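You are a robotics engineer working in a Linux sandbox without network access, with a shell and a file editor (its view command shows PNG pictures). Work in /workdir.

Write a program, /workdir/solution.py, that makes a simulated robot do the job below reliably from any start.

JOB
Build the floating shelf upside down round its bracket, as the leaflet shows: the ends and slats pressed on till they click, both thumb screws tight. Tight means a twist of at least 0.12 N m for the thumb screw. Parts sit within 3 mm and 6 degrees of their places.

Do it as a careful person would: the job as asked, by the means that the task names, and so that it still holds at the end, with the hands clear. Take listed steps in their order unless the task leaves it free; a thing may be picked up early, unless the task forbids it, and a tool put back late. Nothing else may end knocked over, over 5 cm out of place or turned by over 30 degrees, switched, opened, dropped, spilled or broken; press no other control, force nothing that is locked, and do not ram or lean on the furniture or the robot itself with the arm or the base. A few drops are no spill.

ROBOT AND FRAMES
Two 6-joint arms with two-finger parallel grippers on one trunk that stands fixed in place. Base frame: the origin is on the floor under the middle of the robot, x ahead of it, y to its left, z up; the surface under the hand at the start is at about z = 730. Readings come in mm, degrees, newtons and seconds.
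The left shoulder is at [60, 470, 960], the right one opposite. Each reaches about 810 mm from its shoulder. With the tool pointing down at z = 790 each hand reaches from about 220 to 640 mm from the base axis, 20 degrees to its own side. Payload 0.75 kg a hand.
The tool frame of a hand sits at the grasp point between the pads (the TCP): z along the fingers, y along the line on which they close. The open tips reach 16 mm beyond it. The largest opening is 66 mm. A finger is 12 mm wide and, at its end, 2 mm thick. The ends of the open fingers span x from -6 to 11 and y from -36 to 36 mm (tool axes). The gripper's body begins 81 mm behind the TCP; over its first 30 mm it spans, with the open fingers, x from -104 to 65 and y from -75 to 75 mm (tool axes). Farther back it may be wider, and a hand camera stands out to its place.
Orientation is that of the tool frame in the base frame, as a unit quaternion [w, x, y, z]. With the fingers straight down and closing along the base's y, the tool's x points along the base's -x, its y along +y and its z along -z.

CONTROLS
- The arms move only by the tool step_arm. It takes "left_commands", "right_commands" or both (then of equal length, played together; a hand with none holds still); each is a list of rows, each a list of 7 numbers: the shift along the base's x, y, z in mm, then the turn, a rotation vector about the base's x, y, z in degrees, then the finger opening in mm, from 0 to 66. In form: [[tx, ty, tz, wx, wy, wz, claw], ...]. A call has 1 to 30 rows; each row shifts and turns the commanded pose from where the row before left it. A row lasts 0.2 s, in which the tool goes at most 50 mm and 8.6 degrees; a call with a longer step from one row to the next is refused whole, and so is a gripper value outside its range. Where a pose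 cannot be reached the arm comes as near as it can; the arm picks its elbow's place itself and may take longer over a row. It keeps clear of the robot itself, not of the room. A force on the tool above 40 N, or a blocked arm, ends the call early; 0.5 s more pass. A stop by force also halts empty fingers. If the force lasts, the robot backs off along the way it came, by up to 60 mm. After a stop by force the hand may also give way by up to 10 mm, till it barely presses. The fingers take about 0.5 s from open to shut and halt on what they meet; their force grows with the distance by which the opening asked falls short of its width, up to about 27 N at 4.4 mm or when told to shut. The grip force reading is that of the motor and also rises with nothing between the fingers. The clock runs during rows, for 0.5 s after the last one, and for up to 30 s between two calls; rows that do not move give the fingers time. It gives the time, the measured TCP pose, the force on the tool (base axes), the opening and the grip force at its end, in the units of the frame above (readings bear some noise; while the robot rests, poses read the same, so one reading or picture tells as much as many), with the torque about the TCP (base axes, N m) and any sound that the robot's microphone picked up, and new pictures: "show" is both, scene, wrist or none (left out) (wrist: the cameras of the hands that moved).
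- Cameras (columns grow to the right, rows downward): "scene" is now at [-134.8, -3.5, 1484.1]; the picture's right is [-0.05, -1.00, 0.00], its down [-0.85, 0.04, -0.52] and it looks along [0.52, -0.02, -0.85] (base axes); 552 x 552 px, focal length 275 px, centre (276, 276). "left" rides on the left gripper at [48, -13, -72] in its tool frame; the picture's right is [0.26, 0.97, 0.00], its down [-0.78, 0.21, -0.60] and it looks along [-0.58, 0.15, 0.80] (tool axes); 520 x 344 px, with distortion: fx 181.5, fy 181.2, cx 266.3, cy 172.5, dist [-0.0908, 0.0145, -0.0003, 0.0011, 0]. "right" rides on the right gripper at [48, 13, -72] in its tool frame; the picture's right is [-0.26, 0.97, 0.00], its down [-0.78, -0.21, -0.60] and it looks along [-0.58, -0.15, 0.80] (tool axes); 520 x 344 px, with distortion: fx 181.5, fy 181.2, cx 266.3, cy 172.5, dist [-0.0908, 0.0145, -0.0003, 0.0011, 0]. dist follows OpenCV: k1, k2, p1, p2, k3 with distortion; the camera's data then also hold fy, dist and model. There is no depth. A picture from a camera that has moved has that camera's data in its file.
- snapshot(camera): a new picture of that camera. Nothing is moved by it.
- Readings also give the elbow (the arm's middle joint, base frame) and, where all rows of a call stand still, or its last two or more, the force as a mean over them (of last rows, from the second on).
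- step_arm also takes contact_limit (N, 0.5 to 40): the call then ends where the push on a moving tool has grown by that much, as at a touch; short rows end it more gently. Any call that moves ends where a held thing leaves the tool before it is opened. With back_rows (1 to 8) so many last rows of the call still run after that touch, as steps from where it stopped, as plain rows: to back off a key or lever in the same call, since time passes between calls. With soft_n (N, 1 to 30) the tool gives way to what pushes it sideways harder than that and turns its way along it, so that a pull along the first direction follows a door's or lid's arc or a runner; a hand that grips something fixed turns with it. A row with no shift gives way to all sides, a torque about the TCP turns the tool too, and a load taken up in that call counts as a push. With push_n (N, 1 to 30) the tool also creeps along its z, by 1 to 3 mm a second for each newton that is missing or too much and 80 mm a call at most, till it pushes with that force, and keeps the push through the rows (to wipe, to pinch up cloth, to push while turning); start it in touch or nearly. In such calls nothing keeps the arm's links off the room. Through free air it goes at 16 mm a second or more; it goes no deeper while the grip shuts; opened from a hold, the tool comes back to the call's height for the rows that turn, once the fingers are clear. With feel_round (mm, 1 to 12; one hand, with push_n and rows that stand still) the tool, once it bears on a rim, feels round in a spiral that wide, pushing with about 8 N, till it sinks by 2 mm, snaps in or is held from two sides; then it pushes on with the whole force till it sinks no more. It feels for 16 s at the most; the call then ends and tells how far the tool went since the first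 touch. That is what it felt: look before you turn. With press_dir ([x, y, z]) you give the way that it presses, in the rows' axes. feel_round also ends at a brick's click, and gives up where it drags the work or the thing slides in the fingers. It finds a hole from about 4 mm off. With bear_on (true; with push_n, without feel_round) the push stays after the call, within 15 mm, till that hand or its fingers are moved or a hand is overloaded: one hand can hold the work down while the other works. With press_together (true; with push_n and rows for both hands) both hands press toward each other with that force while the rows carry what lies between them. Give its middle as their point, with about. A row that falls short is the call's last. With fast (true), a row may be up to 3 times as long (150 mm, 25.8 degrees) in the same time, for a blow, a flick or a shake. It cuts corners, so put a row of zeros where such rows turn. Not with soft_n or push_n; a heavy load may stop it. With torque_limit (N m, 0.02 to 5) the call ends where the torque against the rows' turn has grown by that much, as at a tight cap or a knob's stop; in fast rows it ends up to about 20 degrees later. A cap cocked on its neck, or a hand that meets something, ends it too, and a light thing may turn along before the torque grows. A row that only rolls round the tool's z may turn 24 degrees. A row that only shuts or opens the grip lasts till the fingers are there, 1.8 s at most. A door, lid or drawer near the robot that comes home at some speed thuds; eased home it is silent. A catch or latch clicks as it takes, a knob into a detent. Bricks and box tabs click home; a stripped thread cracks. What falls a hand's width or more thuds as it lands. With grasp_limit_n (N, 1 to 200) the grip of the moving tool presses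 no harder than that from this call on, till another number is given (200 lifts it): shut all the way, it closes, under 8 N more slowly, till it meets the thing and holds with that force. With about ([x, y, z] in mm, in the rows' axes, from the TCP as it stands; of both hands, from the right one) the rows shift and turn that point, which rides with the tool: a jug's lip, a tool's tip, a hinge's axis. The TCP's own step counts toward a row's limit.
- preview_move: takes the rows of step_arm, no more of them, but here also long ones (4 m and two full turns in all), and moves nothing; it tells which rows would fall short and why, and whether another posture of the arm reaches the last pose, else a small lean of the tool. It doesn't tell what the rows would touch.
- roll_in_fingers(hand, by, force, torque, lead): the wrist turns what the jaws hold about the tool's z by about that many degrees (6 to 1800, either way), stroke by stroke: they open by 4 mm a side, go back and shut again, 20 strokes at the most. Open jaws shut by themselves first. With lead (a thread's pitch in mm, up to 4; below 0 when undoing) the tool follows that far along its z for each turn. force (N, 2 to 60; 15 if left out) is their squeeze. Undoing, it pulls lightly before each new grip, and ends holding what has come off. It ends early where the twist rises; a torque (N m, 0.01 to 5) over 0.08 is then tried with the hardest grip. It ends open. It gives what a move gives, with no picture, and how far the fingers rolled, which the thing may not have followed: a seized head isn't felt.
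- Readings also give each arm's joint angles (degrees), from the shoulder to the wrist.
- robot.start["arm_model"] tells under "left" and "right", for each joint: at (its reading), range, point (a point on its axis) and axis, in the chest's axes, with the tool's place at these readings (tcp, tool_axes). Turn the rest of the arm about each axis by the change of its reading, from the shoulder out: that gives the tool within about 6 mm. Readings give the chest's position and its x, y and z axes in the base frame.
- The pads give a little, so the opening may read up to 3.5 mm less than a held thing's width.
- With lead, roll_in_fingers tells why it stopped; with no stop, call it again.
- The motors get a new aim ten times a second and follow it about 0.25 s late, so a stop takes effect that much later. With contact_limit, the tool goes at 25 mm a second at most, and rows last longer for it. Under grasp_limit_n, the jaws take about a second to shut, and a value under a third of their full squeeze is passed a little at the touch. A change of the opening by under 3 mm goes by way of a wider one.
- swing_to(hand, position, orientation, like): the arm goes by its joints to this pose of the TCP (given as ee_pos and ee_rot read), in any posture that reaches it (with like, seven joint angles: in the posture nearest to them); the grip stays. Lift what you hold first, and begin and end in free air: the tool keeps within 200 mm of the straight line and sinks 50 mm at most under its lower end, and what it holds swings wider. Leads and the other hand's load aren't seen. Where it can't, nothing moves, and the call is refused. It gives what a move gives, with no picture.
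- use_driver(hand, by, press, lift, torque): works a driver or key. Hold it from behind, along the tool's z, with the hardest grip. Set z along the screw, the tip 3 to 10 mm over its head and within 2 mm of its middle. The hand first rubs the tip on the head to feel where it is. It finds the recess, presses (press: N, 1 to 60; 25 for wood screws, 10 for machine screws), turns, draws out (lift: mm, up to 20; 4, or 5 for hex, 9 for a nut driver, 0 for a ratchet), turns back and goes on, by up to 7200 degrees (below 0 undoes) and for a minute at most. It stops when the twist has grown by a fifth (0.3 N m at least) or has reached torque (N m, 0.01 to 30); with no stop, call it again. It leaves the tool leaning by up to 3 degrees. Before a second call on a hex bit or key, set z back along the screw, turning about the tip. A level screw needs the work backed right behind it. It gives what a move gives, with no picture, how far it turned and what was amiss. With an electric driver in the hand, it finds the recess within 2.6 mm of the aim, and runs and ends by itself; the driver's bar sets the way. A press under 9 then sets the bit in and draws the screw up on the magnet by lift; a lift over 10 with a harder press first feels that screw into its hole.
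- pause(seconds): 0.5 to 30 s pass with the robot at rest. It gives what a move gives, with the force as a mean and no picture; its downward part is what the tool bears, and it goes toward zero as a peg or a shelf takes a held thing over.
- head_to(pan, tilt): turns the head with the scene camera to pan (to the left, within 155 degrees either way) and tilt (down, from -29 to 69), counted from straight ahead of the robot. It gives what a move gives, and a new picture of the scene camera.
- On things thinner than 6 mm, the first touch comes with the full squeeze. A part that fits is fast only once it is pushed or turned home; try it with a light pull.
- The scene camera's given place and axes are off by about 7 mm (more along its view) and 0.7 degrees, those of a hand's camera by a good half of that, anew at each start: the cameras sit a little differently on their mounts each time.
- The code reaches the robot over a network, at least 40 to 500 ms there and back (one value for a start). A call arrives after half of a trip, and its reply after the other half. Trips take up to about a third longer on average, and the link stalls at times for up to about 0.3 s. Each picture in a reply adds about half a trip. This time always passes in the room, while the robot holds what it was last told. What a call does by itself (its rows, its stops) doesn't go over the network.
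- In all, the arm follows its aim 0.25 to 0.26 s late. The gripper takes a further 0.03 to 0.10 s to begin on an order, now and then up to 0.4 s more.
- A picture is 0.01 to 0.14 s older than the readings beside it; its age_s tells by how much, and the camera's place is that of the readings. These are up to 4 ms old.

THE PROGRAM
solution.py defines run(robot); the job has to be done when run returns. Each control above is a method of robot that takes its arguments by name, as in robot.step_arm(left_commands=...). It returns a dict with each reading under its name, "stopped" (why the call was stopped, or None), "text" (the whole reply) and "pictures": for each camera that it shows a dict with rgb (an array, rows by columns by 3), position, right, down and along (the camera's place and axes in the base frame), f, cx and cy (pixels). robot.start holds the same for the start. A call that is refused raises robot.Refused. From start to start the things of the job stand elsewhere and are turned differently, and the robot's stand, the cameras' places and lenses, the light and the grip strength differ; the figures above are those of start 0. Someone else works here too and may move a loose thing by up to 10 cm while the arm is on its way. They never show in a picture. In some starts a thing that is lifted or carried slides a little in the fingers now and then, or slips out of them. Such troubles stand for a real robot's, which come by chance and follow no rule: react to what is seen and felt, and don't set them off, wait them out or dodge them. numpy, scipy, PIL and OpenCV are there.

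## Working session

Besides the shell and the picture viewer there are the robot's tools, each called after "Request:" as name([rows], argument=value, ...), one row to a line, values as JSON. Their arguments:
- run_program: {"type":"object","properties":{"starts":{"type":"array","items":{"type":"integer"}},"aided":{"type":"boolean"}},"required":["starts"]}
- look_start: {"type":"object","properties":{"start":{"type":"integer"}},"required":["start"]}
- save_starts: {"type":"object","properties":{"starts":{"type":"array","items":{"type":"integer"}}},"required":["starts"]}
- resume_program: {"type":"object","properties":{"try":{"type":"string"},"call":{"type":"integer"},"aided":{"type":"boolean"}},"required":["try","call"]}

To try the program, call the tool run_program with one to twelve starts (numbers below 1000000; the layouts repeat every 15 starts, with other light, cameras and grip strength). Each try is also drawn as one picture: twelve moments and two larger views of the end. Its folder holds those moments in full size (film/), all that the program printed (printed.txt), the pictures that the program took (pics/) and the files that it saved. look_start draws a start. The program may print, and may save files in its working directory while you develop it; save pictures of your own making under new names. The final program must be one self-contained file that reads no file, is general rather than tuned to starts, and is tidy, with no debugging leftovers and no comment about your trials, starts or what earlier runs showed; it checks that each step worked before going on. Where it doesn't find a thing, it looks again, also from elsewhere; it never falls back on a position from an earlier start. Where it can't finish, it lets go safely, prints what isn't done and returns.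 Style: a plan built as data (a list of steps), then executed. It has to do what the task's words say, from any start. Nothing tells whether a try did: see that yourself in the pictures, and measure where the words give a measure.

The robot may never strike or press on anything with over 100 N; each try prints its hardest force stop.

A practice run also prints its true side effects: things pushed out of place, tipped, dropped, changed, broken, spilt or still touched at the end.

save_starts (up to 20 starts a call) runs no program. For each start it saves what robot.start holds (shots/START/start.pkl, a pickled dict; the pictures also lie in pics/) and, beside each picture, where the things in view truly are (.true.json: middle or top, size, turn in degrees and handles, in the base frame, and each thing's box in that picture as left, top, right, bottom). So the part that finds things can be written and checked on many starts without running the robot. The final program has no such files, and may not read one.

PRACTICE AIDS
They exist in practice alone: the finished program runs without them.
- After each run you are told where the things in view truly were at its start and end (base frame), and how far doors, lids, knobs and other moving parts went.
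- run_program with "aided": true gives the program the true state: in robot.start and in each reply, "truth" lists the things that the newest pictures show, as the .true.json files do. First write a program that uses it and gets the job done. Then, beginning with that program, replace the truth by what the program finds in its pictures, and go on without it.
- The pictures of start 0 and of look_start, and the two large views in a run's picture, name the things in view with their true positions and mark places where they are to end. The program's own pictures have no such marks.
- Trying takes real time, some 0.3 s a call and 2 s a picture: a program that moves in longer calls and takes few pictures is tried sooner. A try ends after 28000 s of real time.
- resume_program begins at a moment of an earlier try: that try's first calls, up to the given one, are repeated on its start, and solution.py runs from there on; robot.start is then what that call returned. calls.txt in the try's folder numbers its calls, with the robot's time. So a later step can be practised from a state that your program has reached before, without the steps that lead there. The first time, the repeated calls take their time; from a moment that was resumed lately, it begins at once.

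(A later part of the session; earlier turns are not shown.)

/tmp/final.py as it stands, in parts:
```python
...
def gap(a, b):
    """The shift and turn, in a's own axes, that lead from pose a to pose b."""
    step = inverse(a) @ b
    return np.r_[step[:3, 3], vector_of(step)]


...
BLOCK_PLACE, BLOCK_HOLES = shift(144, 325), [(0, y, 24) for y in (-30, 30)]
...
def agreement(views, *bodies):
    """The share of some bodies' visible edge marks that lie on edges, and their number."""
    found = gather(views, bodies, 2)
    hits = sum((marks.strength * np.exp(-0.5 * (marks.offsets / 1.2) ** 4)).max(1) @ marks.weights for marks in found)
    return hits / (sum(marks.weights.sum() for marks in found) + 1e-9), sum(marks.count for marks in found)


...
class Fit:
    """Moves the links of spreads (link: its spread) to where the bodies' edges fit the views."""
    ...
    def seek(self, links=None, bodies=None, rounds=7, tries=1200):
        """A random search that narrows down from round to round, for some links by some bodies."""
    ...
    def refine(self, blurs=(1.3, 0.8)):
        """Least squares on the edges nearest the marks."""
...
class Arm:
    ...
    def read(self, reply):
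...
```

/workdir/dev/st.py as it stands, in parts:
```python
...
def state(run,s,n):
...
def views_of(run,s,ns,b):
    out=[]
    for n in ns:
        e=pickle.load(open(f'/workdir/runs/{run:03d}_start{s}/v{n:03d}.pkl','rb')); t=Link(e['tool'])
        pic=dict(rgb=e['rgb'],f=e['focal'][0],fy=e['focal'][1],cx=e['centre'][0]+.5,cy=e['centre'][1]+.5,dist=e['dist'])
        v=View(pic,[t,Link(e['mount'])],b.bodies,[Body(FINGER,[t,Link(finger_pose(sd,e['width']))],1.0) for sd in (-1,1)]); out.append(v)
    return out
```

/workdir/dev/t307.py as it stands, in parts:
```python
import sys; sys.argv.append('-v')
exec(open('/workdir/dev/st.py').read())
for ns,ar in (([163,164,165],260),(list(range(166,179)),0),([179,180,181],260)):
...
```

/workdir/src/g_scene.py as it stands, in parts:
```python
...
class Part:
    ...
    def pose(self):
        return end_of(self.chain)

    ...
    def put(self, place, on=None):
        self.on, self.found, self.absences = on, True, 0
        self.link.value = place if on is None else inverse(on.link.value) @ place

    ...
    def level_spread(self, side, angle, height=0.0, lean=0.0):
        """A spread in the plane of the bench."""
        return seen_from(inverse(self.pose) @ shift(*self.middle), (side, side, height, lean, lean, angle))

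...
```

View /workdir/pics/a.png

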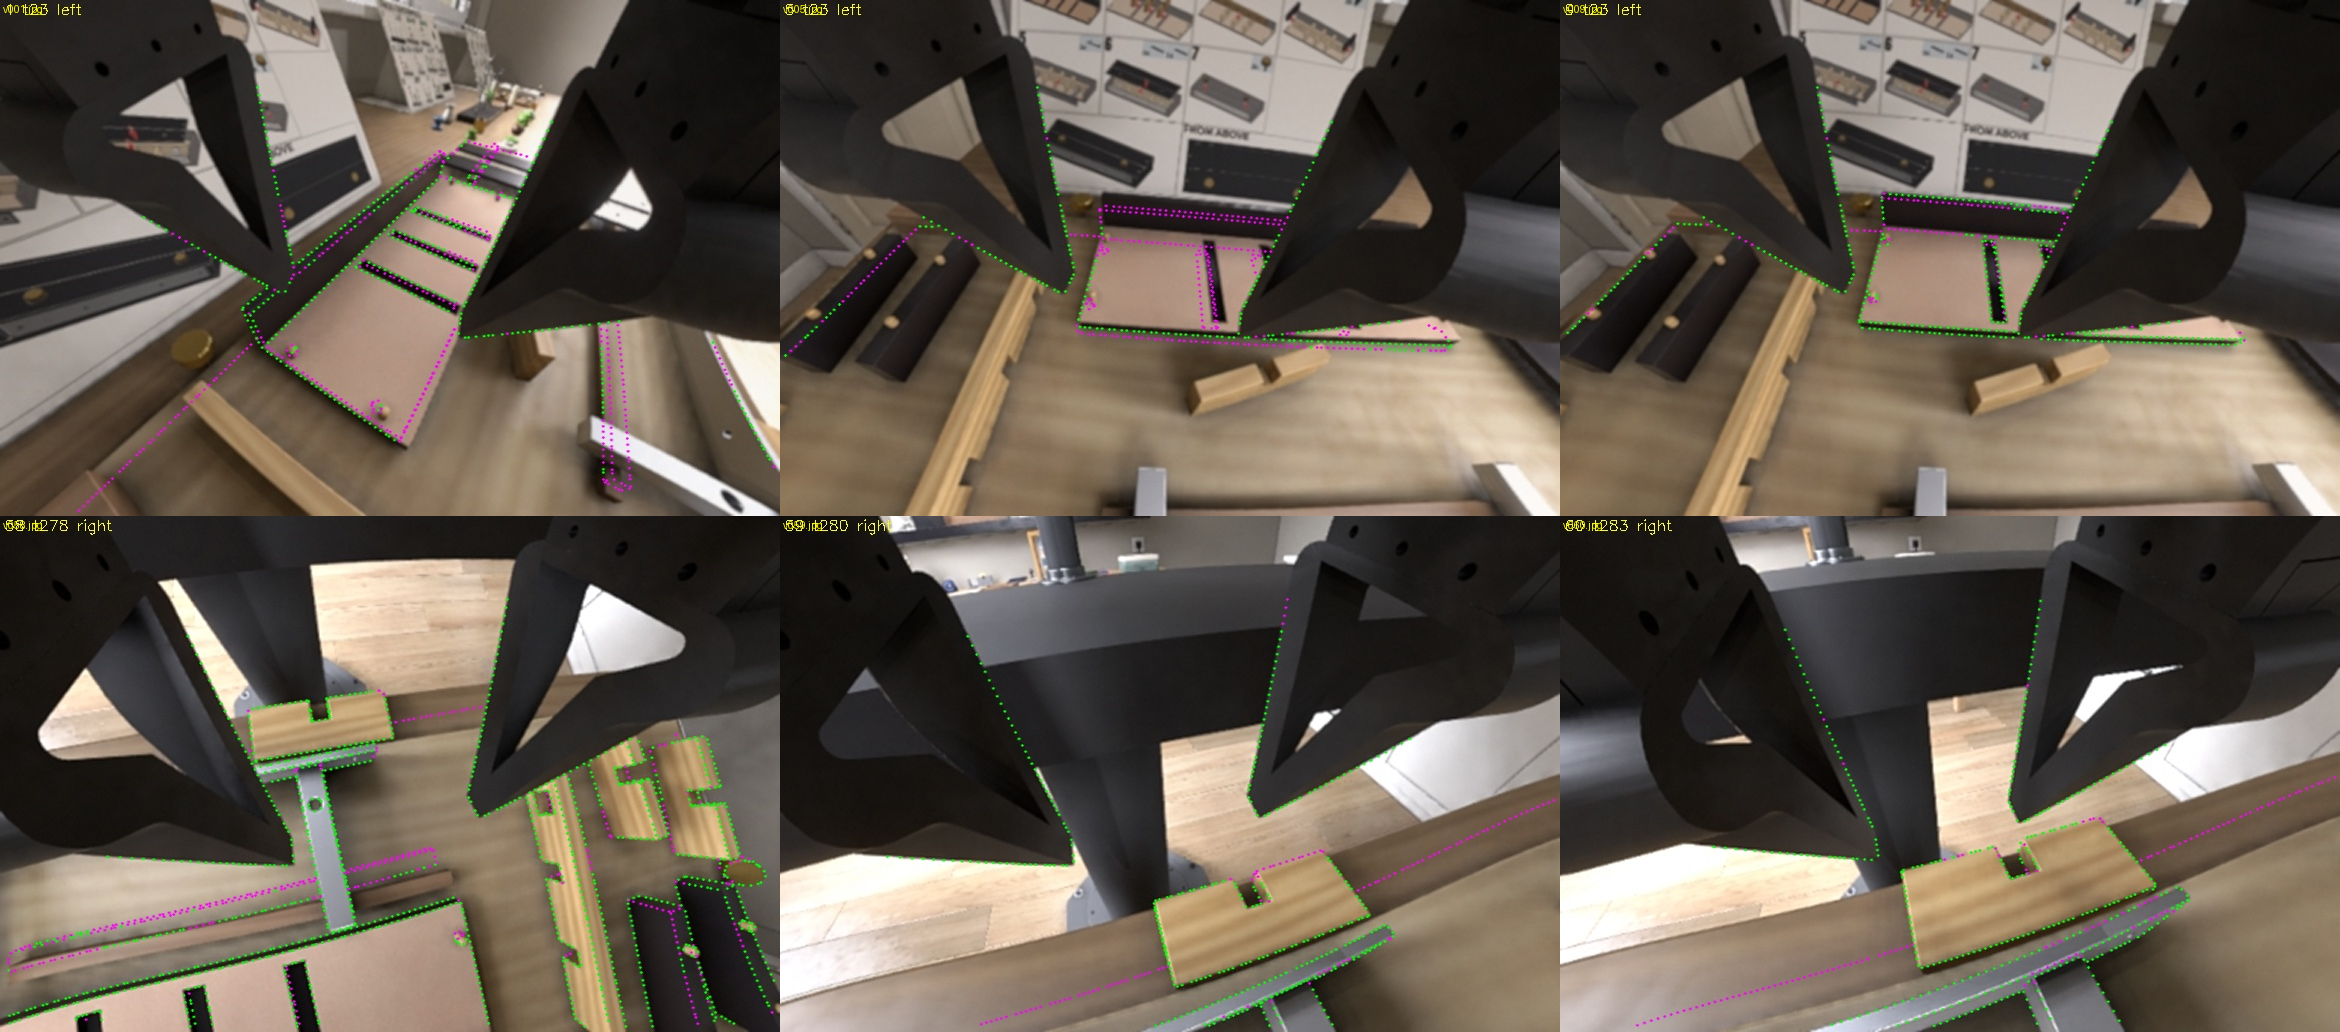

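```bash
cd /workdir; cat src/j_handling.py
```

```text
# ---------------------------------------------------------------- taking, carrying and leaving parts

EASY_LEG, DETOUR_COST, BRINK = 7.0, 1.5, 340.0


def outward(arm, place):
    """The level direction from an arm's shoulder to a pose. Joints have the least play that way."""
    return unit((place[:3, 3] - shoulder(arm.hand)) * (1, 1, 0))


def load(arm, force, point):
    """The force and torque at the tool that make a force at some point."""
    return np.r_[force, np.cross(point - arm.pose[:3, 3], force)]


def tool_for(arm, place):
    return place @ inverse(arm.held.link.value)


def holds(arm, width):
    return abs(arm.width + 1.2 - width) < min(2.5, width / 2)


def take_hold(arm, part, grasp, refuge):
    part.put(part.pose, arm)
    arm.held, part.grasp, part.refuge, part.misfit, part.stuck = part, grasp, refuge, False, False
    part.square_to_pads()


def pick(bench, arm, part, grasp):
    """Shuts the fingers on a part, after a look from the side and two on the way down.

    A shift along its length shows only from the side, so a part that has moved is seen from there again.
    """
    park(bench, arm.other)
    for _ in range(3):
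        look_from(bench, arm, part.middle, not_along(part.length))
        bench.check(arm, part, 3)
        seen, away = carry(part.pose, part.shape.corners), Z - 0.2 * outward(arm, part.pose)
        travel(bench, arm, moved(part.pose @ grasp.pose, 65 * away), 12)
        bench.check(arm, part, 0.7)
        if norm(carry(part.pose, part.shape.corners) - seen).max() < 4:
            break
    tightness = Stop(bench, part, part.pose).extra(None, GRASPS[part.shape].index(grasp))
    if tightness == np.inf:
        raise Trouble(f"there is no room for the fingers round the {part.name}")
    bench.knocked |= tightness >= BRUSHING
    arm.opening = opening_for(bench, part.pose @ grasp.pose, grasp.width, part, part)[0]
    arm.glide(moved(part.pose @ grasp.pose, 30 * Z + 2 * away), rest=1)
    bench.check(arm, part, 0.5)
    target = part.pose @ grasp.pose
    for height in (18, 6, 0):
        arm.glide(moved(target, height * Z), 5)
    arm.go(target, grasp.within, 4, tries=6)
    say('at', part.name, gap(target, arm.pose))
    arm.grip(0)
    say('width', arm.width)
    if not holds(arm, grasp.width):
        let_go(bench, arm)
        if part in bench.loose():
            part.lose()
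        raise Trouble(f"the fingers missed the {part.name}")
    in_bush = part.shape is SCREW and part.on is bench.panel
    take_hold(arm, part, grasp, part.pose)
    if in_bush:
        back_out(arm)


def back_out(arm):
    """Turns the held screw back while it is raised a little, for the thread of its bush may have caught it."""
    screw = arm.held
    tools = [tool_for(arm, screw.pose @ shift(z=angle / 15) @ turn(Z, angle)) for angle in range(3, 37, 3)]
    if tools := list(itertools.takewhile(lambda tool: strain(arm, tool) < np.inf, tools)):
        arm.through(tools, rest=1)
    say('back out', len(tools), tru(arm, 'screw', 'panel'))


def let_go(bench, arm, on=None):
    """Opens the fingers no wider than they need, draws them off, and only then opens them wide."""
    part, arm.held = arm.held, None
    if part is bench.panel:
        part.put(shift(*part.pose[:2, 3], BOARD_Z) @ turn(Z, heading(part.pose)))
    elif part:
        part.put(part.pose, on)
    arm.grip(opening_for(bench, arm.pose, arm.width + 1.2, part, part)[0] if part else arm.width + 10)
    arm.glide(moved(arm.pose, 45 * Z), 6)
    arm.grip(FULL_OPENING)


def draw_in(bench, arm):
    """Takes the held part away from the table's edge, as low as there is room."""
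    points = np.r_[carry(arm.pose, hand_points(arm.width)), carry(arm.held.pose, arm.held.shape.points)]
    for height, angle in itertools.product((10, 20, 30, 40), fan(20, 40, 55)):
        way = rotation_of(angle * Z) @ bench.board.pose[:3, 1] * -80
        steps = height * Z + np.outer(np.linspace(0, 1, 11), way)
        tools = np.array([moved(arm.pose, step) for step in steps])
        if strain(arm, tools).max() < np.inf and min(room(bench, points + step) for step in steps[1:]) > 4:
            rises = np.linspace(0, height, 2 + height // 10)[1:-1]
            arm.through([*(moved(arm.pose, rise * Z) for rise in rises), *tools])
            return


def lift(bench, arm):
    """Raises the held part and looks at it. A screw that fell near the table's edge would roll off."""
    top = arm.pose[2, 3] + 60
    if arm.held.shape is SCREW and carry(inverse(bench.board.pose), arm.held.middle)[1] > BRINK:
        draw_in(bench, arm)
    arm.glide(moved(arm.pose, (top - arm.pose[2, 3]) * Z), 8, rest=1)
    return bench.look(arm)


def check_grip(part, view):
    """Gives up a hold in which a part has swung or slid far. Setting it down brings it back."""
    share, count = agreement([view], part)
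    if share < 0.35 and count > 80:
        part.link.value = inverse(part.grasp.pose)
        raise Trouble(f"the {part.name} has shifted in the fingers")


def hand_over(bench, taker, grasp, place, refuge):
    """Has the other hand hold its part at a pose in the air, and takes it from there."""
    giver, part = taker.other, taker.other.held
    travel(bench, giver, tool_for(giver, place), 8)
    bench.look(giver)
    taker.opening = FULL_OPENING
    travel(bench, taker, part.pose @ grasp.pose @ shift(z=-STAND_OFF), 12)
    for back, size in ((70, 4), (35, 2), (18, 1.2)):
        taker.glide(part.pose @ grasp.pose @ shift(z=-back), 8, rest=1)
        view = bench.look(taker, {part: seen_from(grasp.pose @ PINCH, np.repeat([size, 0.6 * size], 3))})
        taker.opening = min(grasp.width + 16, FULL_OPENING) if back < 70 else FULL_OPENING
    if agreement([view], part)[0] < 0.4:
        raise Trouble(f"the {part.name} is not seen well in the {giver.hand} hand")
    target = part.pose @ grasp.pose
    taker.glide(target, 4)
    taker.go(target, 2, 4)
    say('at', part.name, gap(target, taker.pose))
    taker.grip(0)
    if not holds(taker, grasp.width):
        raise Trouble(f"the {taker.hand} hand missed the {part.name}")
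    giver.held = None
    take_hold(taker, part, grasp, refuge)
    giver.grip(opening_for(bench, giver.pose, giver.width + 1.2, part, part)[0])
    giver.glide(giver.pose @ shift(z=-STAND_OFF), 8)
    park(bench, giver)
    bench.look(taker)


def set_out(bench, leg):
    """Gets a part off the bench and into the hand of a leg."""
    part, arm, grasp, bench.leg = leg.start.part, leg.arm, leg.grasp, leg
    say('LEG', part.name, leg.cost, arm.hand, type(leg.start).__name__, gap(np.eye(4), grasp.pose).round(), leg.goal.place[:3, 3], heading(leg.goal.place))
    if isinstance(leg.start, Passing):
        _, given, place = leg.start.ways[bench.arms.index(arm), GRASPS[part.shape].index(grasp)]
        pick(bench, arm.other, part, given)
        check_grip(part, lift(bench, arm.other))
        hand_over(bench, arm, grasp, place, leg.goal.place)
    else:
        pick(bench, arm, part, grasp)
        check_grip(part, lift(bench, arm))
    if bench.knocked:
        confirm_panel(bench, arm.other)
        park(bench, arm.other)


def put_down(bench, arm, place):
    """Sets the held part down lightly, and looks where it has come to lie."""
    part, away = arm.held, Z - 0.15 * outward(arm, place)
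    if part.shape is SCREW and (hole := hole_near(bench, place[:3, 3])):
        stand_screw(bench, arm, hole, place)
        return
    travel(bench, arm, tool_for(arm, moved(place, 50 * away)), 12)
    for height in (25, 10, 3):
        bench.look(arm)
        arm.glide(tool_for(arm, moved(place, height * away)), 5)
    for _ in range(3):
        height = part.pose[2, 3] - place[2, 3]
        arm.through([tool_for(arm, moved(place, height * Z))] * 2, push=load(arm, -2 * Z, part.middle))
        if part.pose[2, 3] - place[2, 3] > height - 0.8:
            break
    aside = (part.pose - place)[:3, 3] * (1, 1, 0)
    let_go(bench, arm)
    part.put(moved(place, aside))
    bench.check(arm, part, 1.8)


def starts_of(bench, part):
    """The ways to get hold of a part: as it lies, or else by way of the other hand."""
    start = Stop(bench, part, part.pose)
    yield start
    yield Passing(start)


def in_zone(part, zone):
    return any(clearance(body, carry(part.pose, part.shape.points)).min() < 0 for body in zone)


def way_out(bench, part, zone):
    """A leg that takes a part to a free spot outside a zone, which is a list of bodies."""
    return next((leg for start in starts_of(bench, part) if (leg := best_detour(start, zone)).arm), None)


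def move(bench, leg):
    set_out(bench, leg)
    put_down(bench, leg.arm, leg.goal.place)


def clear(bench, zone, parts):
    """Carries off those of some parts that lie in a zone and can be moved. Tells whether there were any."""
    count = 0
    for part in parts:
        if in_zone(part, zone) and (leg := way_out(bench, part, zone)):
            move(bench, leg)
            count += 1
    return count > 0


def make_room(bench, part):
    """Carries off the loose things that keep the hands from a part. Tells whether there were any."""
    alone, others = Stop(bench, part, part.pose), [other for other in bench.loose() if other is not part]
    alone.apart = alone.apart + others
    for _, grasp in sorted(ranked(alone, 0) + ranked(alone, 1), key=lambda choice: choice[0])[:10]:
        if clear(bench, [Body(HAND_ZONE, [Link(part.pose @ grasp.pose)])], others):
            return True
    return False


def pushes(bench, part):
    """Ways to push a part with shut fingers: a cost, the arm, the tool's first pose and the stroke."""
    points, hand = carry(part.pose, part.shape.points), hand_points(0)
    floor, steps = points[:, 2].min(), np.arange(0, 200, 2)[:, None]
    points = points[points[:, 2] > floor + 3]
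    leans = np.array([turn(Z, roll) @ turn(Y, ahead) @ turn(X, aside) @ DOWN @ FINGER_TIPS
                      for roll, ahead, aside in itertools.product(range(0, 360, 30), fan(20, 35), fan(25))])
    for way, height in itertools.product(ring(0, 0, 0, 1, 12), (4, 9, 15)):
        spots = np.r_[part.middle[:2], floor + height] - steps * way
        near = clearance(part, spots)
        rooms = [room(bench, points + reach * way + 9 * Z * (reach == 35), part) for reach in (10, 20, 30, 35)]
        if near.min() < 0 and min(rooms) > -3:
            tools = shift(*spots[np.flatnonzero(near < 12).max()]) @ leans
            remoteness = norm(carry(inverse(bench.board.pose), part.middle + 35 * way) * (2, 1, 0)) / 12
            for arm in bench.arms:
                costs = strain(arm, tools) + strain(arm, shift(*45 * way) @ tools)
                for k in bench.random.permutation(np.flatnonzero(np.isfinite(costs)))[:14]:
                    skin = carry(tools[k], hand)
                    if (free := room(bench, skin)) > 0.5 and off_trunk(bench, tools[k]) > 0.3:
                        free = min(free, *(room(bench, skin + reach * way, part) for reach in (15, 30, 45)))
                        if free > 0.5:
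                            cost = costs[k] / 2 + 6 / free + remoteness + height / 4 - min(rooms[-1], 12) / 2
                            yield cost + bench.random.uniform(0, 3), arm, tools[k], 45 * way


def nudge(bench, part):
    """Pushes a part that no hand can take toward free room, so that it comes to lie otherwise."""
    if push := min(pushes(bench, part), key=lambda push: push[0], default=None):
        _, arm, tool, stroke = push
        say('NUDGE', part.name, _, arm.hand, tool[:3, 3], stroke, tru(arm, part.name[:4]))
        park(bench, arm.other)
        travel(bench, arm, moved(tool, 60 * Z), 8)
        bench.look(arm)
        arm.grip(0)
        for step, stride in ((15 * Z, 6), (0 * Z, 3), (stroke, 3), (0.8 * stroke + 60 * Z, 6)):
            arm.glide(moved(tool, step), stride)
        arm.grip(FULL_OPENING)


def best_route(bench, parts, goals):
    """The first leg of the best way to one of some stops: straight, by a free spot, or from hand to hand."""
    for starts in zip(*[starts_of(bench, part) for part in parts]):
        leg = Leg(np.inf)
        if isinstance(starts[0], Stop) or parts[0].shape is SCREW:
            for start, goal in itertools.product(starts, goals):
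                leg = cheapest([leg, best_leg(start, goal, leg.cost)])
        if leg.cost > EASY_LEG:
            detour = cheapest(best_detour(start, [], goals) for start in starts)
            leg = cheapest([leg, detour._replace(cost=detour.cost + DETOUR_COST)])
        if leg.arm:
            return leg
    return Leg(np.inf)


def fetch(bench, name, seat, lift_by=0.0):
    """Gets a loose part into a hand that reaches its seat. Gives the arm, and the seat turned to suit."""
    for _ in range(5):
        parts = bench.loose(name)
        seats, zone = alike(parts[0].shape, seat), [Body(parts[0].shape.surround(8), [bench.panel.link, Link(seat)])]
        clear(bench, zone, [part for part in bench.loose() if part.name != name])
        first = [part for part in parts if in_zone(part, zone)] or [part for part in parts if tilt(part.pose) > 60]
        for group in (first[:1], parts):
            goals = [Stop(bench, (group or parts)[0], bench.panel.pose @ each, True, lift_by) for each in seats]
            if (leg := best_route(bench, group, goals)).arm:
                break
        else:
            if any(make_room(bench, part) for part in parts):
                continue
            if parts[0].stuck:
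                nudge(bench, parts[0])
            for part in parts:
                part.lose()
                part.stuck = True
            raise Trouble(f"no hand can bring the {name} to its place")
        set_out(bench, leg)
        if leg.goal in goals:
            return leg.arm, seats[goals.index(leg.goal)]
        put_down(bench, leg.arm, leg.goal.place)
    raise Trouble(f"the {name} did not get to its place")


def drag(bench, target):
    """Slides the panel over the board toward a pose."""
    panel = bench.panel
    leg = best_leg(Stop(bench, panel, panel.pose), Stop(bench, panel, target, lift=80))
    if leg.arm is None:
        raise Trouble("no hand can slide the panel")
    arm, bench.leg, bench.bracket.fast = leg.arm, leg, False
    pick(bench, arm, panel, leg.grasp)
    goal = tool_for(arm, target)
    goal[2, 3] = arm.pose[2, 3]
    arm.glide(goal, 5, rest=2)
    arm.glide(moved(goal, (goal - arm.pose)[:3, 3] * (0.7, 0.7, 0)), 2, rest=2)
    let_go(bench, arm)
    bench.check(arm, panel, 3)
```

```bash
cd /workdir; cat src/h_planning.py
```

```text
# ---------------------------------------------------------------- grasps, reach and room

LEAFLET_X = 262.0
TRUNK = Shape([(-300, 183, -900, 900, 762, 832)] + [(-100, 175, y - 100, y + 100, 832, 1000) for y in (-470, 470)])


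def finger_points():
    """Points on a finger's skin, in the finger's own axes."""
    points = []
    for back in (0, 2, 4, 7, 10, 14, 19, 25, 32, 40, 49, 59):
        for share in np.linspace(0, 1, 4 + back // 10):
            x = -1.5 - 0.36 * back + share * (10 + 0.56 * back)
            outer = 2 + (0.22 + 0.22 * share) * back
            points += [(x, 16.3 - back, out) for out in np.linspace(0.08 * back, outer, 2 + back // 14)]
    return np.array(points)


def box_points(box, spacing):
    ticks = [np.linspace(low, high, int((high - low) / spacing) + 2) for low, high in zip(box[::2], box[1::2])]
    points = np.array(list(itertools.product(*ticks)))
    return points[(np.isclose(points, box[::2]) | np.isclose(points, box[1::2])).any(1)]


FINGER_POINTS = finger_points()
HAND_BOXES = [(-104, 62, -25, 25, -136, -100), (-20, 18, -75, 75, -115, -73), (18, 66, -30, 30, -100, -62)]
HAND_POINTS = np.concatenate([box_points(box, 14) for box in HAND_BOXES])
HAND_SHAPE = Shape([(-104, 65, -75, 75, -125, -81), (30, 68, -34, 34, -81, -62)])
HAND_ZONE = Shape([np.add(box, (-12, 12) * 3) for box in (*HAND_BOXES, (-20, 20, -35, 35, -75, 16))])
IN_THE_AIR = np.array([pose(matrix, (380, 0, 950)) for matrix in Rotation.random(2500, random_state=0).as_matrix()])
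STAND_OFF, CAMERA = 130.0, (48, 0, -72)
BRUSHING, FINGER_TIPS = 20.0, shift(-3.5, 0, -16.3)


def hand_points(opening):
    return np.concatenate([carry(finger_pose(side, opening), FINGER_POINTS) for side in (-1, 1)] + [HAND_POINTS])


OPEN_HAND = hand_points(FULL_OPENING)


class Grasp:
    """A pose of the tool in a part's axes, the width that it holds, and how unwelcome it is.

    The part may droop in it, it must be met within some distance, and it may be too unsteady for seating.
    """

    def __init__(self, place, width, cost, droop=0.0, within=2.0, steady=True):
        self.pose, self.width, self.cost = place, width, cost
        self.droop, self.within, self.steady = droop, within, steady


def grasps(closing, width, spots, approach, angles, **traits):
    """Grasps at some spots (x, y, z, cost), coming from a fan of directions round the closing axis."""
    result = []
    for (*spot, cost), angle, side in itertools.product(spots, angles, (1, -1)):
        along = rotation_of(closing * angle) @ approach
        axes = np.stack([np.cross(closing * side, along), closing * side, along], 1)
        result.append(Grasp(pose(axes, spot) @ inverse(PINCH), width, cost + (angle / 30) ** 2, **traits))
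    return result


def flat_grasps(shape, closing, width, spots, angles):
    """Grasps at some spots (x, z, cost) of a part that lies on either side."""
    result = []
    for side in (1, -1):
        sunk = [(x, side * (deep - shape.high[1]), z, cost + deep / 4) for x, z, cost in spots for deep in (8, 10)]
        result += grasps(closing, width, sunk, -side * Y, angles)
    return result


def slat_grasps(spots, approach, steady=True):
    """Grasps across a slat, which leave little room between the open fingers."""
    return grasps(Y, 55, spots, approach, fan(10, 18), droop=0.3, within=1.2, steady=steady)


def knob_grasps(closing):
    """Grasps of a screw's knob. Those cost more in which the knob hides the shank from the hand's camera."""
    result = grasps(closing, 22.4, [(0, 0, 27.5, 0), (0, 0, 30, 1), (0, 0, 24.5, 2)], -Z, fan(15, 28, 38, 48))
    for grasp in result:
        aside = np.degrees(np.arccos(unit(carry(grasp.pose, CAMERA))[2]))
        grasp.cost += np.interp(aside, (24, 33), (2.5, 0))
    return result


def fan(*angles):
    return [0, *(side * angle for angle in angles for side in (-1, 1))]


FAN, FLAT_FAN = fan(10, 18, 25, 30, 35), fan(12, 24, 34)
GRASPS = {
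    RIB: grasps(Y, 12, [(x, 0, z, z > 25) for x in (-19, 19) for z in (22, 28)], -Z, FAN)
    + grasps(Y, 12, [(x, 0, 24, 3) for x in (-36, 36)], -Z, FAN)
    + flat_grasps(RIB, Z, 37, [(x, 18.5, abs(x) / 40) for x in (-26, -14, 14, 26)], FLAT_FAN)
    + flat_grasps(RIB, X, 41.5, [(x, z, 1) for x in (-27.25, 27.25) for z in (32, 35)], FLAT_FAN),
    END: grasps(Y, 14, [(x, 0, z, z > 20) for x in (-22, 22) for z in (18, 24)], -Z, FAN)
    + grasps(Y, 14, [(x, 0, 20, 3) for x in (-42, 42)], -Z, FAN)
    + flat_grasps(END, Z, 32, [(x, 16, 0) for x in (-14, 14)], FLAT_FAN),
    SPAR: grasps(Y, 12, [(x, 0, z, abs(x) / 30 + (z > 20)) for x in (-85, -30, 30, 85) for z in (18, 24)], -Z, FAN)
    + flat_grasps(SPAR, Z, 32, [(x, 16, abs(x) / 40) for x in (-85, -30, 30, 85)], FLAT_FAN)
    + flat_grasps(SPAR, X, 46.8, [(x, z, 3) for x in (-30, 30) for z in (3, 7)], FLAT_FAN),
    BRACKET: grasps(X, 4, [(-48, y, 17, abs(y) / 15) for y in (-20, 20)], -Z, FAN, droop=0.6),
    SLAT: slat_grasps([(x, 0, 8.5, abs(x) / 20) for x in (-30, 0, 30)], -Z)
    + slat_grasps([(x, 0, 7.5, abs(x) / 10) for x in (-90, -60, 60, 90)], -Z, steady=False)
    + slat_grasps([(x, 0, -2, abs(x) / 30) for x in (-60, -30, 0, 30, 60)], Z)
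    + flat_grasps(SLAT, Z, 6, [(x, 3, 0) for x in (-60, 60)], FLAT_FAN),
    SCREW: [grasp for closing in ring(0, 0, 0, 1, 24)[:12]
            for grasp in knob_grasps(closing) + grasps(closing, 5, [(0, 0, 9, 0)], Z, fan(18, 33, 48, 68, 90))],
    PANEL: grasps(X, 8, [(56, y, 36, abs(y) / 100) for y in range(-150, 151, 50)], -Z, FAN)
    + grasps(Y, 47.3, [(x, y, z, 2) for x in (-36, 0) for y in (-30, 30) for z in (12.5, 13.8)], -Z, FAN),
}
GRASPS[DRILLED] = GRASPS[SLAT]


def alike(shape, place):
    """The poses in which a shape looks the same as in this one."""
    return [place @ turn(Z, angle) for angle in range(0, 360, {SCREW: 30, BRACKET: 360}.get(shape, 180))]


def strain(arm, tool):
    """How near a pose, or each of a stack, is to the limits of an arm: infinite beyond them."""
    joints = arm.joints_for(tool)
    cost = (np.maximum(75 - joints[..., 2], 0) / 22) ** 2 + (np.maximum(40 - joints[..., 4], 0) / 15) ** 2
    return np.where(((joints > EASY_LOW) & (joints < EASY_HIGH)).all(-1), cost, np.inf)


def room(bench, points, *apart):
    """How far some points stay from the table, the robot, the leaflet and the things on the bench."""
    result = min(points[:, 2].min() - TABLE_Z, TRUNK.clearance(carry(inverse(bench.trunk), points)).min())
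    if bench.board.found:
        result = min(result, LEAFLET_X - carry(inverse(bench.board.pose), points)[:, 0].max())
    points = points[points[:, 2] < TABLE_Z + 130]
    for body in bench.bodies if len(points) else ():
        if body not in apart and not isinstance(getattr(body, "on", None), Arm):
            result = min(result, clearance(body, points).min())
    return result


def off_trunk(bench, tool):
    """How far a hand that comes down to a pose stays from the robot, which takes its fingers to be open."""
    points = carry(inverse(bench.trunk) @ tool, OPEN_HAND)
    return min(TRUNK.clearance(points + height * (Z - 0.1 * X)).min() for height in (0, 30, 65))


def opening_for(bench, tool, width, body, *apart):
    """The opening that leaves the most room between the fingers, a body and all else, and that room."""
    choices = []
    for opening in np.unique(np.minimum(width + np.array([5, 8, 11, 15]), FULL_OPENING)):
        points = carry(tool, hand_points(opening))
        own = clearance(body, points).min()
        choices.append((opening, min(room(bench, points, *apart), own) if own > 0.3 else -9))
    return max(choices, key=lambda choice: np.ceil(2 * choice[1]) + choice[0] / 100)


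class Stop:
    """A pose at which a part is to be taken or left, and what each grasp costs each arm there."""

    def __init__(self, bench, part, place, seat=False, lift=0.0):
        self.bench, self.part, self.place, self.lift, self.rooms = bench, part, place, lift, {}
        self.apart = [part]
        self.tools = place @ np.array([grasp.pose for grasp in GRASPS[part.shape]])
        self.costs = np.array([strain(arm, self.tools) * (1 if seat else 0.5) for arm in bench.arms])
        self.costs += [BRUSHING * (seat and not grasp.steady) for grasp in GRASPS[part.shape]]
        self.costs[:, tilt(self.tools) < 127] = np.inf
        for leg in bench.failed_legs:
            if leg.start.part.shape is part.shape:
                unlike = norm((self.tools - place @ leg.grasp.pose)[:, :3, :3].reshape(-1, 9))
                self.costs[bench.arms.index(leg.arm)] += 0.5 * np.exp(-(unlike / 0.4) ** 2)

    def extra(self, _, index):
        """What a grasp costs besides, for lack of room. As a last resort a finger may brush something."""
        if index not in self.rooms:
            width = GRASPS[self.part.shape][index].width
            tool = moved(self.tools[index], Z * self.lift)
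            body = Body(self.part.shape, [Link(moved(self.place, Z * self.lift))])
            clear = off_trunk(self.bench, tool)
            shut = room(self.bench, carry(tool, hand_points(width)), *self.apart)
            free = min(clear, shut, opening_for(self.bench, tool, width, body, *self.apart)[1]) if clear > 0.3 else -9
            self.rooms[index] = np.inf if free < -2.5 else 2 / free if free > 0.3 else BRUSHING + 4 * (0.3 - free)
        return self.rooms[index]


def hands_apart(still, width, moving, opening):
    """How far a hand that comes to a pose along its fingers stays from one that holds still."""
    points = np.concatenate([carry(inverse(still) @ moving @ shift(z=-back), hand_points(opening)) for back in (0, 25)])
    fingers = min(FINGER.clearance(carry(inverse(finger_pose(side, width)), points)).min() for side in (-1, 1))
    return min(fingers, HAND_SHAPE.clearance(points).min() - 18)


class Passing:
    """Stands for a stop at which one hand takes a part that it then passes to the other, turned over."""

    def __init__(self, stop):
        self.stop, self.bench, self.part, self.place, self.ways = stop, stop.bench, stop.part, stop.place, {}
        self.givers = [list(itertools.islice(ranked(stop, side), 12)) for side in (1, 0)]
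        least = [givers[0][0] + 4 if givers else np.inf for givers in self.givers]
        self.costs = np.outer(least, np.ones(len(stop.tools)))

    def extra(self, side, index):
        if (side, index) not in self.ways:
            taker, taken, best = self.bench.arms[side], GRASPS[self.part.shape][index], (np.inf,)
            for cost, given in self.givers[side]:
                cost -= self.givers[side][0][0]
                if cost < best[0] and given.pose[:3, 2] @ taken.pose[:3, 2] < 0.1:
                    apart = min(hands_apart(still.pose, still.width, moving.pose, moving.width + 16)
                                for still, moving in ((given, taken), (taken, given)))
                    if apart > 4 and cost + 12 / apart < best[0]:
                        awkward, place = meeting_place((taker.other, given), (taker, taken))
                        best = min(best, (cost + 12 / apart + awkward, given, place), key=lambda way: way[0])
            self.ways[side, index] = best
        return self.ways[side, index][0]


def meeting_place(*holds):
    """The cost and the pose of a part in the air where both arms hold it most easily, each from its side."""
    middle = np.mean([(grasp.pose @ PINCH)[:3, 3] for _, grasp in holds], 0)
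    places, costs = IN_THE_AIR @ shift(*-middle), 0
    for arm, grasp in holds:
        tools = places @ grasp.pose
        costs = costs + 0.5 * strain(arm, tools) + 0.1 * strain(arm, tools @ shift(z=-STAND_OFF))
        costs = costs + 2 * (1 + tools[:, 1, 2] * SIDES[arm.hand]) + (abs(arm.joints_for(tools)[:, 3]) / 120) ** 4
    best = np.nan_to_num(costs, nan=np.inf, posinf=np.inf).argmin()
    return np.nan_to_num(costs[best], nan=np.inf, posinf=np.inf), places[best]


def ranked(stop, side):
    """The grasps that an arm can use at a stop, each with its cost, roughly the best first."""
    choices = GRASPS[stop.part.shape]
    costs = stop.costs[side] + [grasp.cost for grasp in choices]
    usable = [k for k in np.argsort(costs)[:np.isfinite(costs).sum()] if np.isfinite(stop.extra(side, k))]
    return sorted(((costs[k] + stop.extra(side, k), choices[k]) for k in usable), key=lambda choice: choice[0])


Leg = collections.namedtuple("Leg", "cost arm grasp start goal", defaults=(None,) * 4)


def cheapest(legs):
    return min(legs, key=lambda leg: leg.cost, default=Leg(np.inf))


def best_leg(start, goal, limit=np.inf):
    """The best arm and grasp with which to carry a part from one stop to another."""
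    choices = GRASPS[start.part.shape]
    costs, best = start.costs + goal.costs + [grasp.cost for grasp in choices], Leg(np.inf)
    for side, index in zip(*np.unravel_index(np.argsort(costs, None), costs.shape)):
        cost = costs[side, index]
        if cost >= min(best.cost, limit):
            break
        for stop in (start, goal):
            cost += stop.extra(side, index) if cost < min(best.cost, limit) else 0
        if cost < min(best.cost, limit):
            best = Leg(cost, start.bench.arms[side], choices[index], start, goal)
    return best


Hole = collections.namedtuple("Hole", "base place depth")


def holes(bench):
    """The holes of the block and the bushes of the seated slat in which no screw stands."""
    slats = [part for part in bench.parts if part.shape is DRILLED and part.fast]
    every = [Hole(bench.panel, slat.link.value @ shift(x, 0, 6), THREAD_START) for slat in slats for x in ARMS]
    every += [Hole(bench.block, shift(*at), BLOCK_DEPTH) for at in BLOCK_HOLES]
    screws = [part for part in bench.parts if part.shape is SCREW and not isinstance(part.on, Arm)]
    return [hole for hole in every if all(norm((standing_in(hole) - part.pose)[:2, 3]) > 18 for part in screws)]


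def standing_in(hole):
    return hole.base.pose @ hole.place @ shift(z=-hole.depth)


def hole_near(bench, point):
    return next((hole for hole in holes(bench) if norm(standing_in(hole)[:2, 3] - point[:2]) < 10), None)


def resting_places(bench, part):
    """Upright poses in which a part may be left: a screw in a hole, and the bracket on its rail."""
    board = bench.board.pose
    if part.shape is SCREW:
        return np.array([place for hole in holes(bench) for place in alike(SCREW, standing_in(hole))]).reshape(-1, 4, 4)
    if part.shape is BRACKET:
        return board @ np.array([shift(x, y) for x in (-104, -98) for y in range(-45, 46, 9)])
    headings = np.array([turn(Z, angle) for angle in range(0, 360, 15)])
    places = np.array([shift(x, y) for x in range(-160, 161, 16) for y in range(-384, 385, 16)])[:, None] @ headings
    reach = abs(places[..., :2, :2] @ part.shape.corners[:, :2].T + places[..., :2, 3:]).max(-1)
    return board @ places[(reach < (172, 397)).all(-1)]


def free_spots(bench, part, keep_out):
    """Poses in which a part may be left with room round it, each with a cost for being tight."""
    places, upright = resting_places(bench, part), part.shape not in (SCREW, BRACKET)
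    places = places[bench.random.permutation(len(places))[:8000]]
    foot = (*np.c_[part.shape.low, part.shape.high][:2].ravel(), 4, 16)
    rim = box_points(foot, 14) if upright else part.shape.points[::3]
    points = places[:, None, :3, 3] + rim @ places[:, :3, :3].transpose(0, 2, 1)
    obstacles = [other for other in (bench.loose() if part.shape is SCREW else bench.parts) if other is not part]
    obstacles += keep_out + [Body(Shape(RAILS), bench.board.chain), bench.block] * upright
    free = np.full(len(places), 60.0)
    for body in obstacles:
        free = np.minimum(free, clearance(body, points.reshape(-1, 3)).reshape(-1, len(rim)).min(1))
    return [(25 / left, place) for left, place in zip(free, places) if left > (7 if upright else 1.5)]


def best_detour(start, keep_out, onward=()):
    """The best leg to a free spot. Its cost includes that of going on from there to one of some stops."""
    bench, part, options = start.bench, start.part, []
    own = np.array([grasp.cost for grasp in GRASPS[part.shape]])
    for cost, place in free_spots(bench, part, keep_out)[:1200]:
        stop, cost = Stop(bench, part, place), cost + norm(place[:3, 3] - start.place[:3, 3]) / 300
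        later = min(((stop.costs + goal.costs + own).min() for goal in onward), default=0)
        options.append((cost + later + (start.costs + stop.costs + own).min(), cost, stop))
    best = Leg(np.inf)
    for tried, (least, cost, stop) in enumerate(sorted(options, key=lambda option: option[0])):
        if least >= best.cost - 0.5 or (tried > 50 and best.arm) or tried > 400:
            break
        leg = best_leg(start, stop, best.cost - cost)
        if leg.arm:
            cost += leg.cost
            cost += cheapest(best_leg(stop, goal, best.cost - cost) for goal in onward).cost if onward else 0
            best = cheapest([best, leg._replace(cost=cost)])
    return best


def travel(bench, arm, target, within=4.0):
    """Takes an arm through free air to a pose, in the lowest arc that clears everything."""
    goal = arm.joints_for(target)
    if np.isnan(goal).any():
        raise Trouble(f"the {arm.hand} arm does not reach")
    points = hand_points(max(arm.width, arm.opening))[::3]
    if arm.held:
        points = np.r_[points, carry(arm.held.link.value, arm.held.shape.points[::4])]
    least = min(room(bench, carry(arm.pose, points)) - 2, room(bench, carry(target, points)) - 2, 18)
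    shares = np.linspace(0, 1, 61)[:, None]
    for rise in (0, 3, 6, 10, 15, 22):
        along = ((shares - 0.12) / 0.76).clip(0, 1) if rise else shares
        arc = np.minimum(np.minimum(shares, 1 - shares) / 0.12, 1)
        path = arm.joints + (goal - arm.joints) * along - arc * (0, rise, 0, 0, -rise, 0)
        tools = [arm.true_pose(joints) for joints in path]
        if room(bench, np.concatenate([carry(tool, points) for tool in tools[2:-2:2]])) > least:
            break
    steps = np.array([gap(a, b) for a, b in zip(tools, tools[1:])])
    way = np.r_[0, np.cumsum(np.maximum(norm(steps[:, :3]) / (30 if arm.held else 42), norm(steps[:, 3:]) / 8))]
    count = int(way[-1] + 2)
    ticks = np.interp(np.arange(1, count + 1), [0, 1, count - 1, count], [0, 0.5, count - 1.5, count - 1])
    rows = np.array([np.interp(ticks * way[-1] / (count - 1), way, column) for column in path.T]).T
    arm.follow(list(rows), rest=1)
    arm.go(target, within)


def park(bench, arm):
    place = shift(270, 500 * SIDES[arm.hand], 960) @ DOWN
    if arm.miss(place) > 60:
        travel(bench, arm, place, 30)
```

```bash
cd /workdir; export OMP_NUM_THREADS=1 OPENBLAS_NUM_THREADS=1; python - <<'E'
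import glob,re,numpy as np
out=[]
for f in sorted(glob.glob('runs/0[34]*_start*/dev.txt')):
    L=[(float(m[1]),int(m[2])) for m in re.finditer(r' B(\d\.\d\d)/(\d+)',open(f).read())][6:40]
    if len(L)>10: a=np.array(L); out.append((round(float(a[:,0]@a[:,1]/a[:,1].sum()),2),f.split('/')[1]))
print(len(out),sorted(out)[:14])
E
cat > dev/t305.py <<'E'
exec(open('/workdir/dev/st.py').read())
ns=list(range(13,26)); b=state(49,305,ns[-1]); vs=views_of(49,305,ns,b)
print(agreement(vs,b.board),b.board.pose[:3,3]); P=b.board.pose
for sp in ((6,1),(12,1.5),(20,2)):
    b.board.put(P); Fit(vs,[b.board],{b.board.link:b.board.level_spread(*sp)}).seek().refine(); print(sp,agreement(vs,b.board),gap(P,b.board.pose))
b.block.put(b.board.pose @ BLOCK_PLACE); Fit(vs, [b.block], {b.block.link: b.block.level_spread(3, 1)}).seek().refine(); print(agreement(vs,b.block),gap(b.board.pose @ BLOCK_PLACE, b.block.pose))
E
timeout 300 python dev/t305.py; grep -n "refit" src/*
```

```text
48 [(0.21, '041_start35'), (0.26, '049_start305'), (0.37, '049_start303'), (0.37, '049_start308'), (0.38, '041_start36'), (0.39, '041_start38'), (0.4, '041_start43'), (0.41, '049_start302'), (0.43, '040_start20'), (0.43, '041_start37'), (0.43, '049_start304'), (0.43, '049_start311'), (0.44, '041_start46'), (0.44, '049_start314')]
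(np.float64(0.2589094914752372), 2730) [488.22   5.12 739.  ]
(6, 1) (np.float64(0.44649506072862044), 2839) [10.37  2.77  0.    0.    0.   -1.84]
(12, 1.5) (np.float64(0.4473041919092012), 2841) [10.39  2.74  0.    0.    0.   -1.84]
(20, 2) (np.float64(0.44409133386487193), 2843) [10.36  2.74  0.    0.    0.   -1.85]
(np.float64(0.49059110853049426), 371) [ 2.48 -0.35  0.    0.    0.   -0.29]
src/g_scene.py:194:    def refit(self, view, part, spread):
src/g_scene.py:206:        if self.refit(view, part, part.level_spread(9, 3)):
src/k_seating.py:92:            self.bench.refit(view, part, part.level_spread(4, 1.2, 2, 1.2))
src/k_seating.py:164:        bench.refit(bench.look(arm, {part: part.level_spread(3, 0.8, 2, 0.6)}), part, (8, 2, 2, 0.6, 0.6, 0.8))
```

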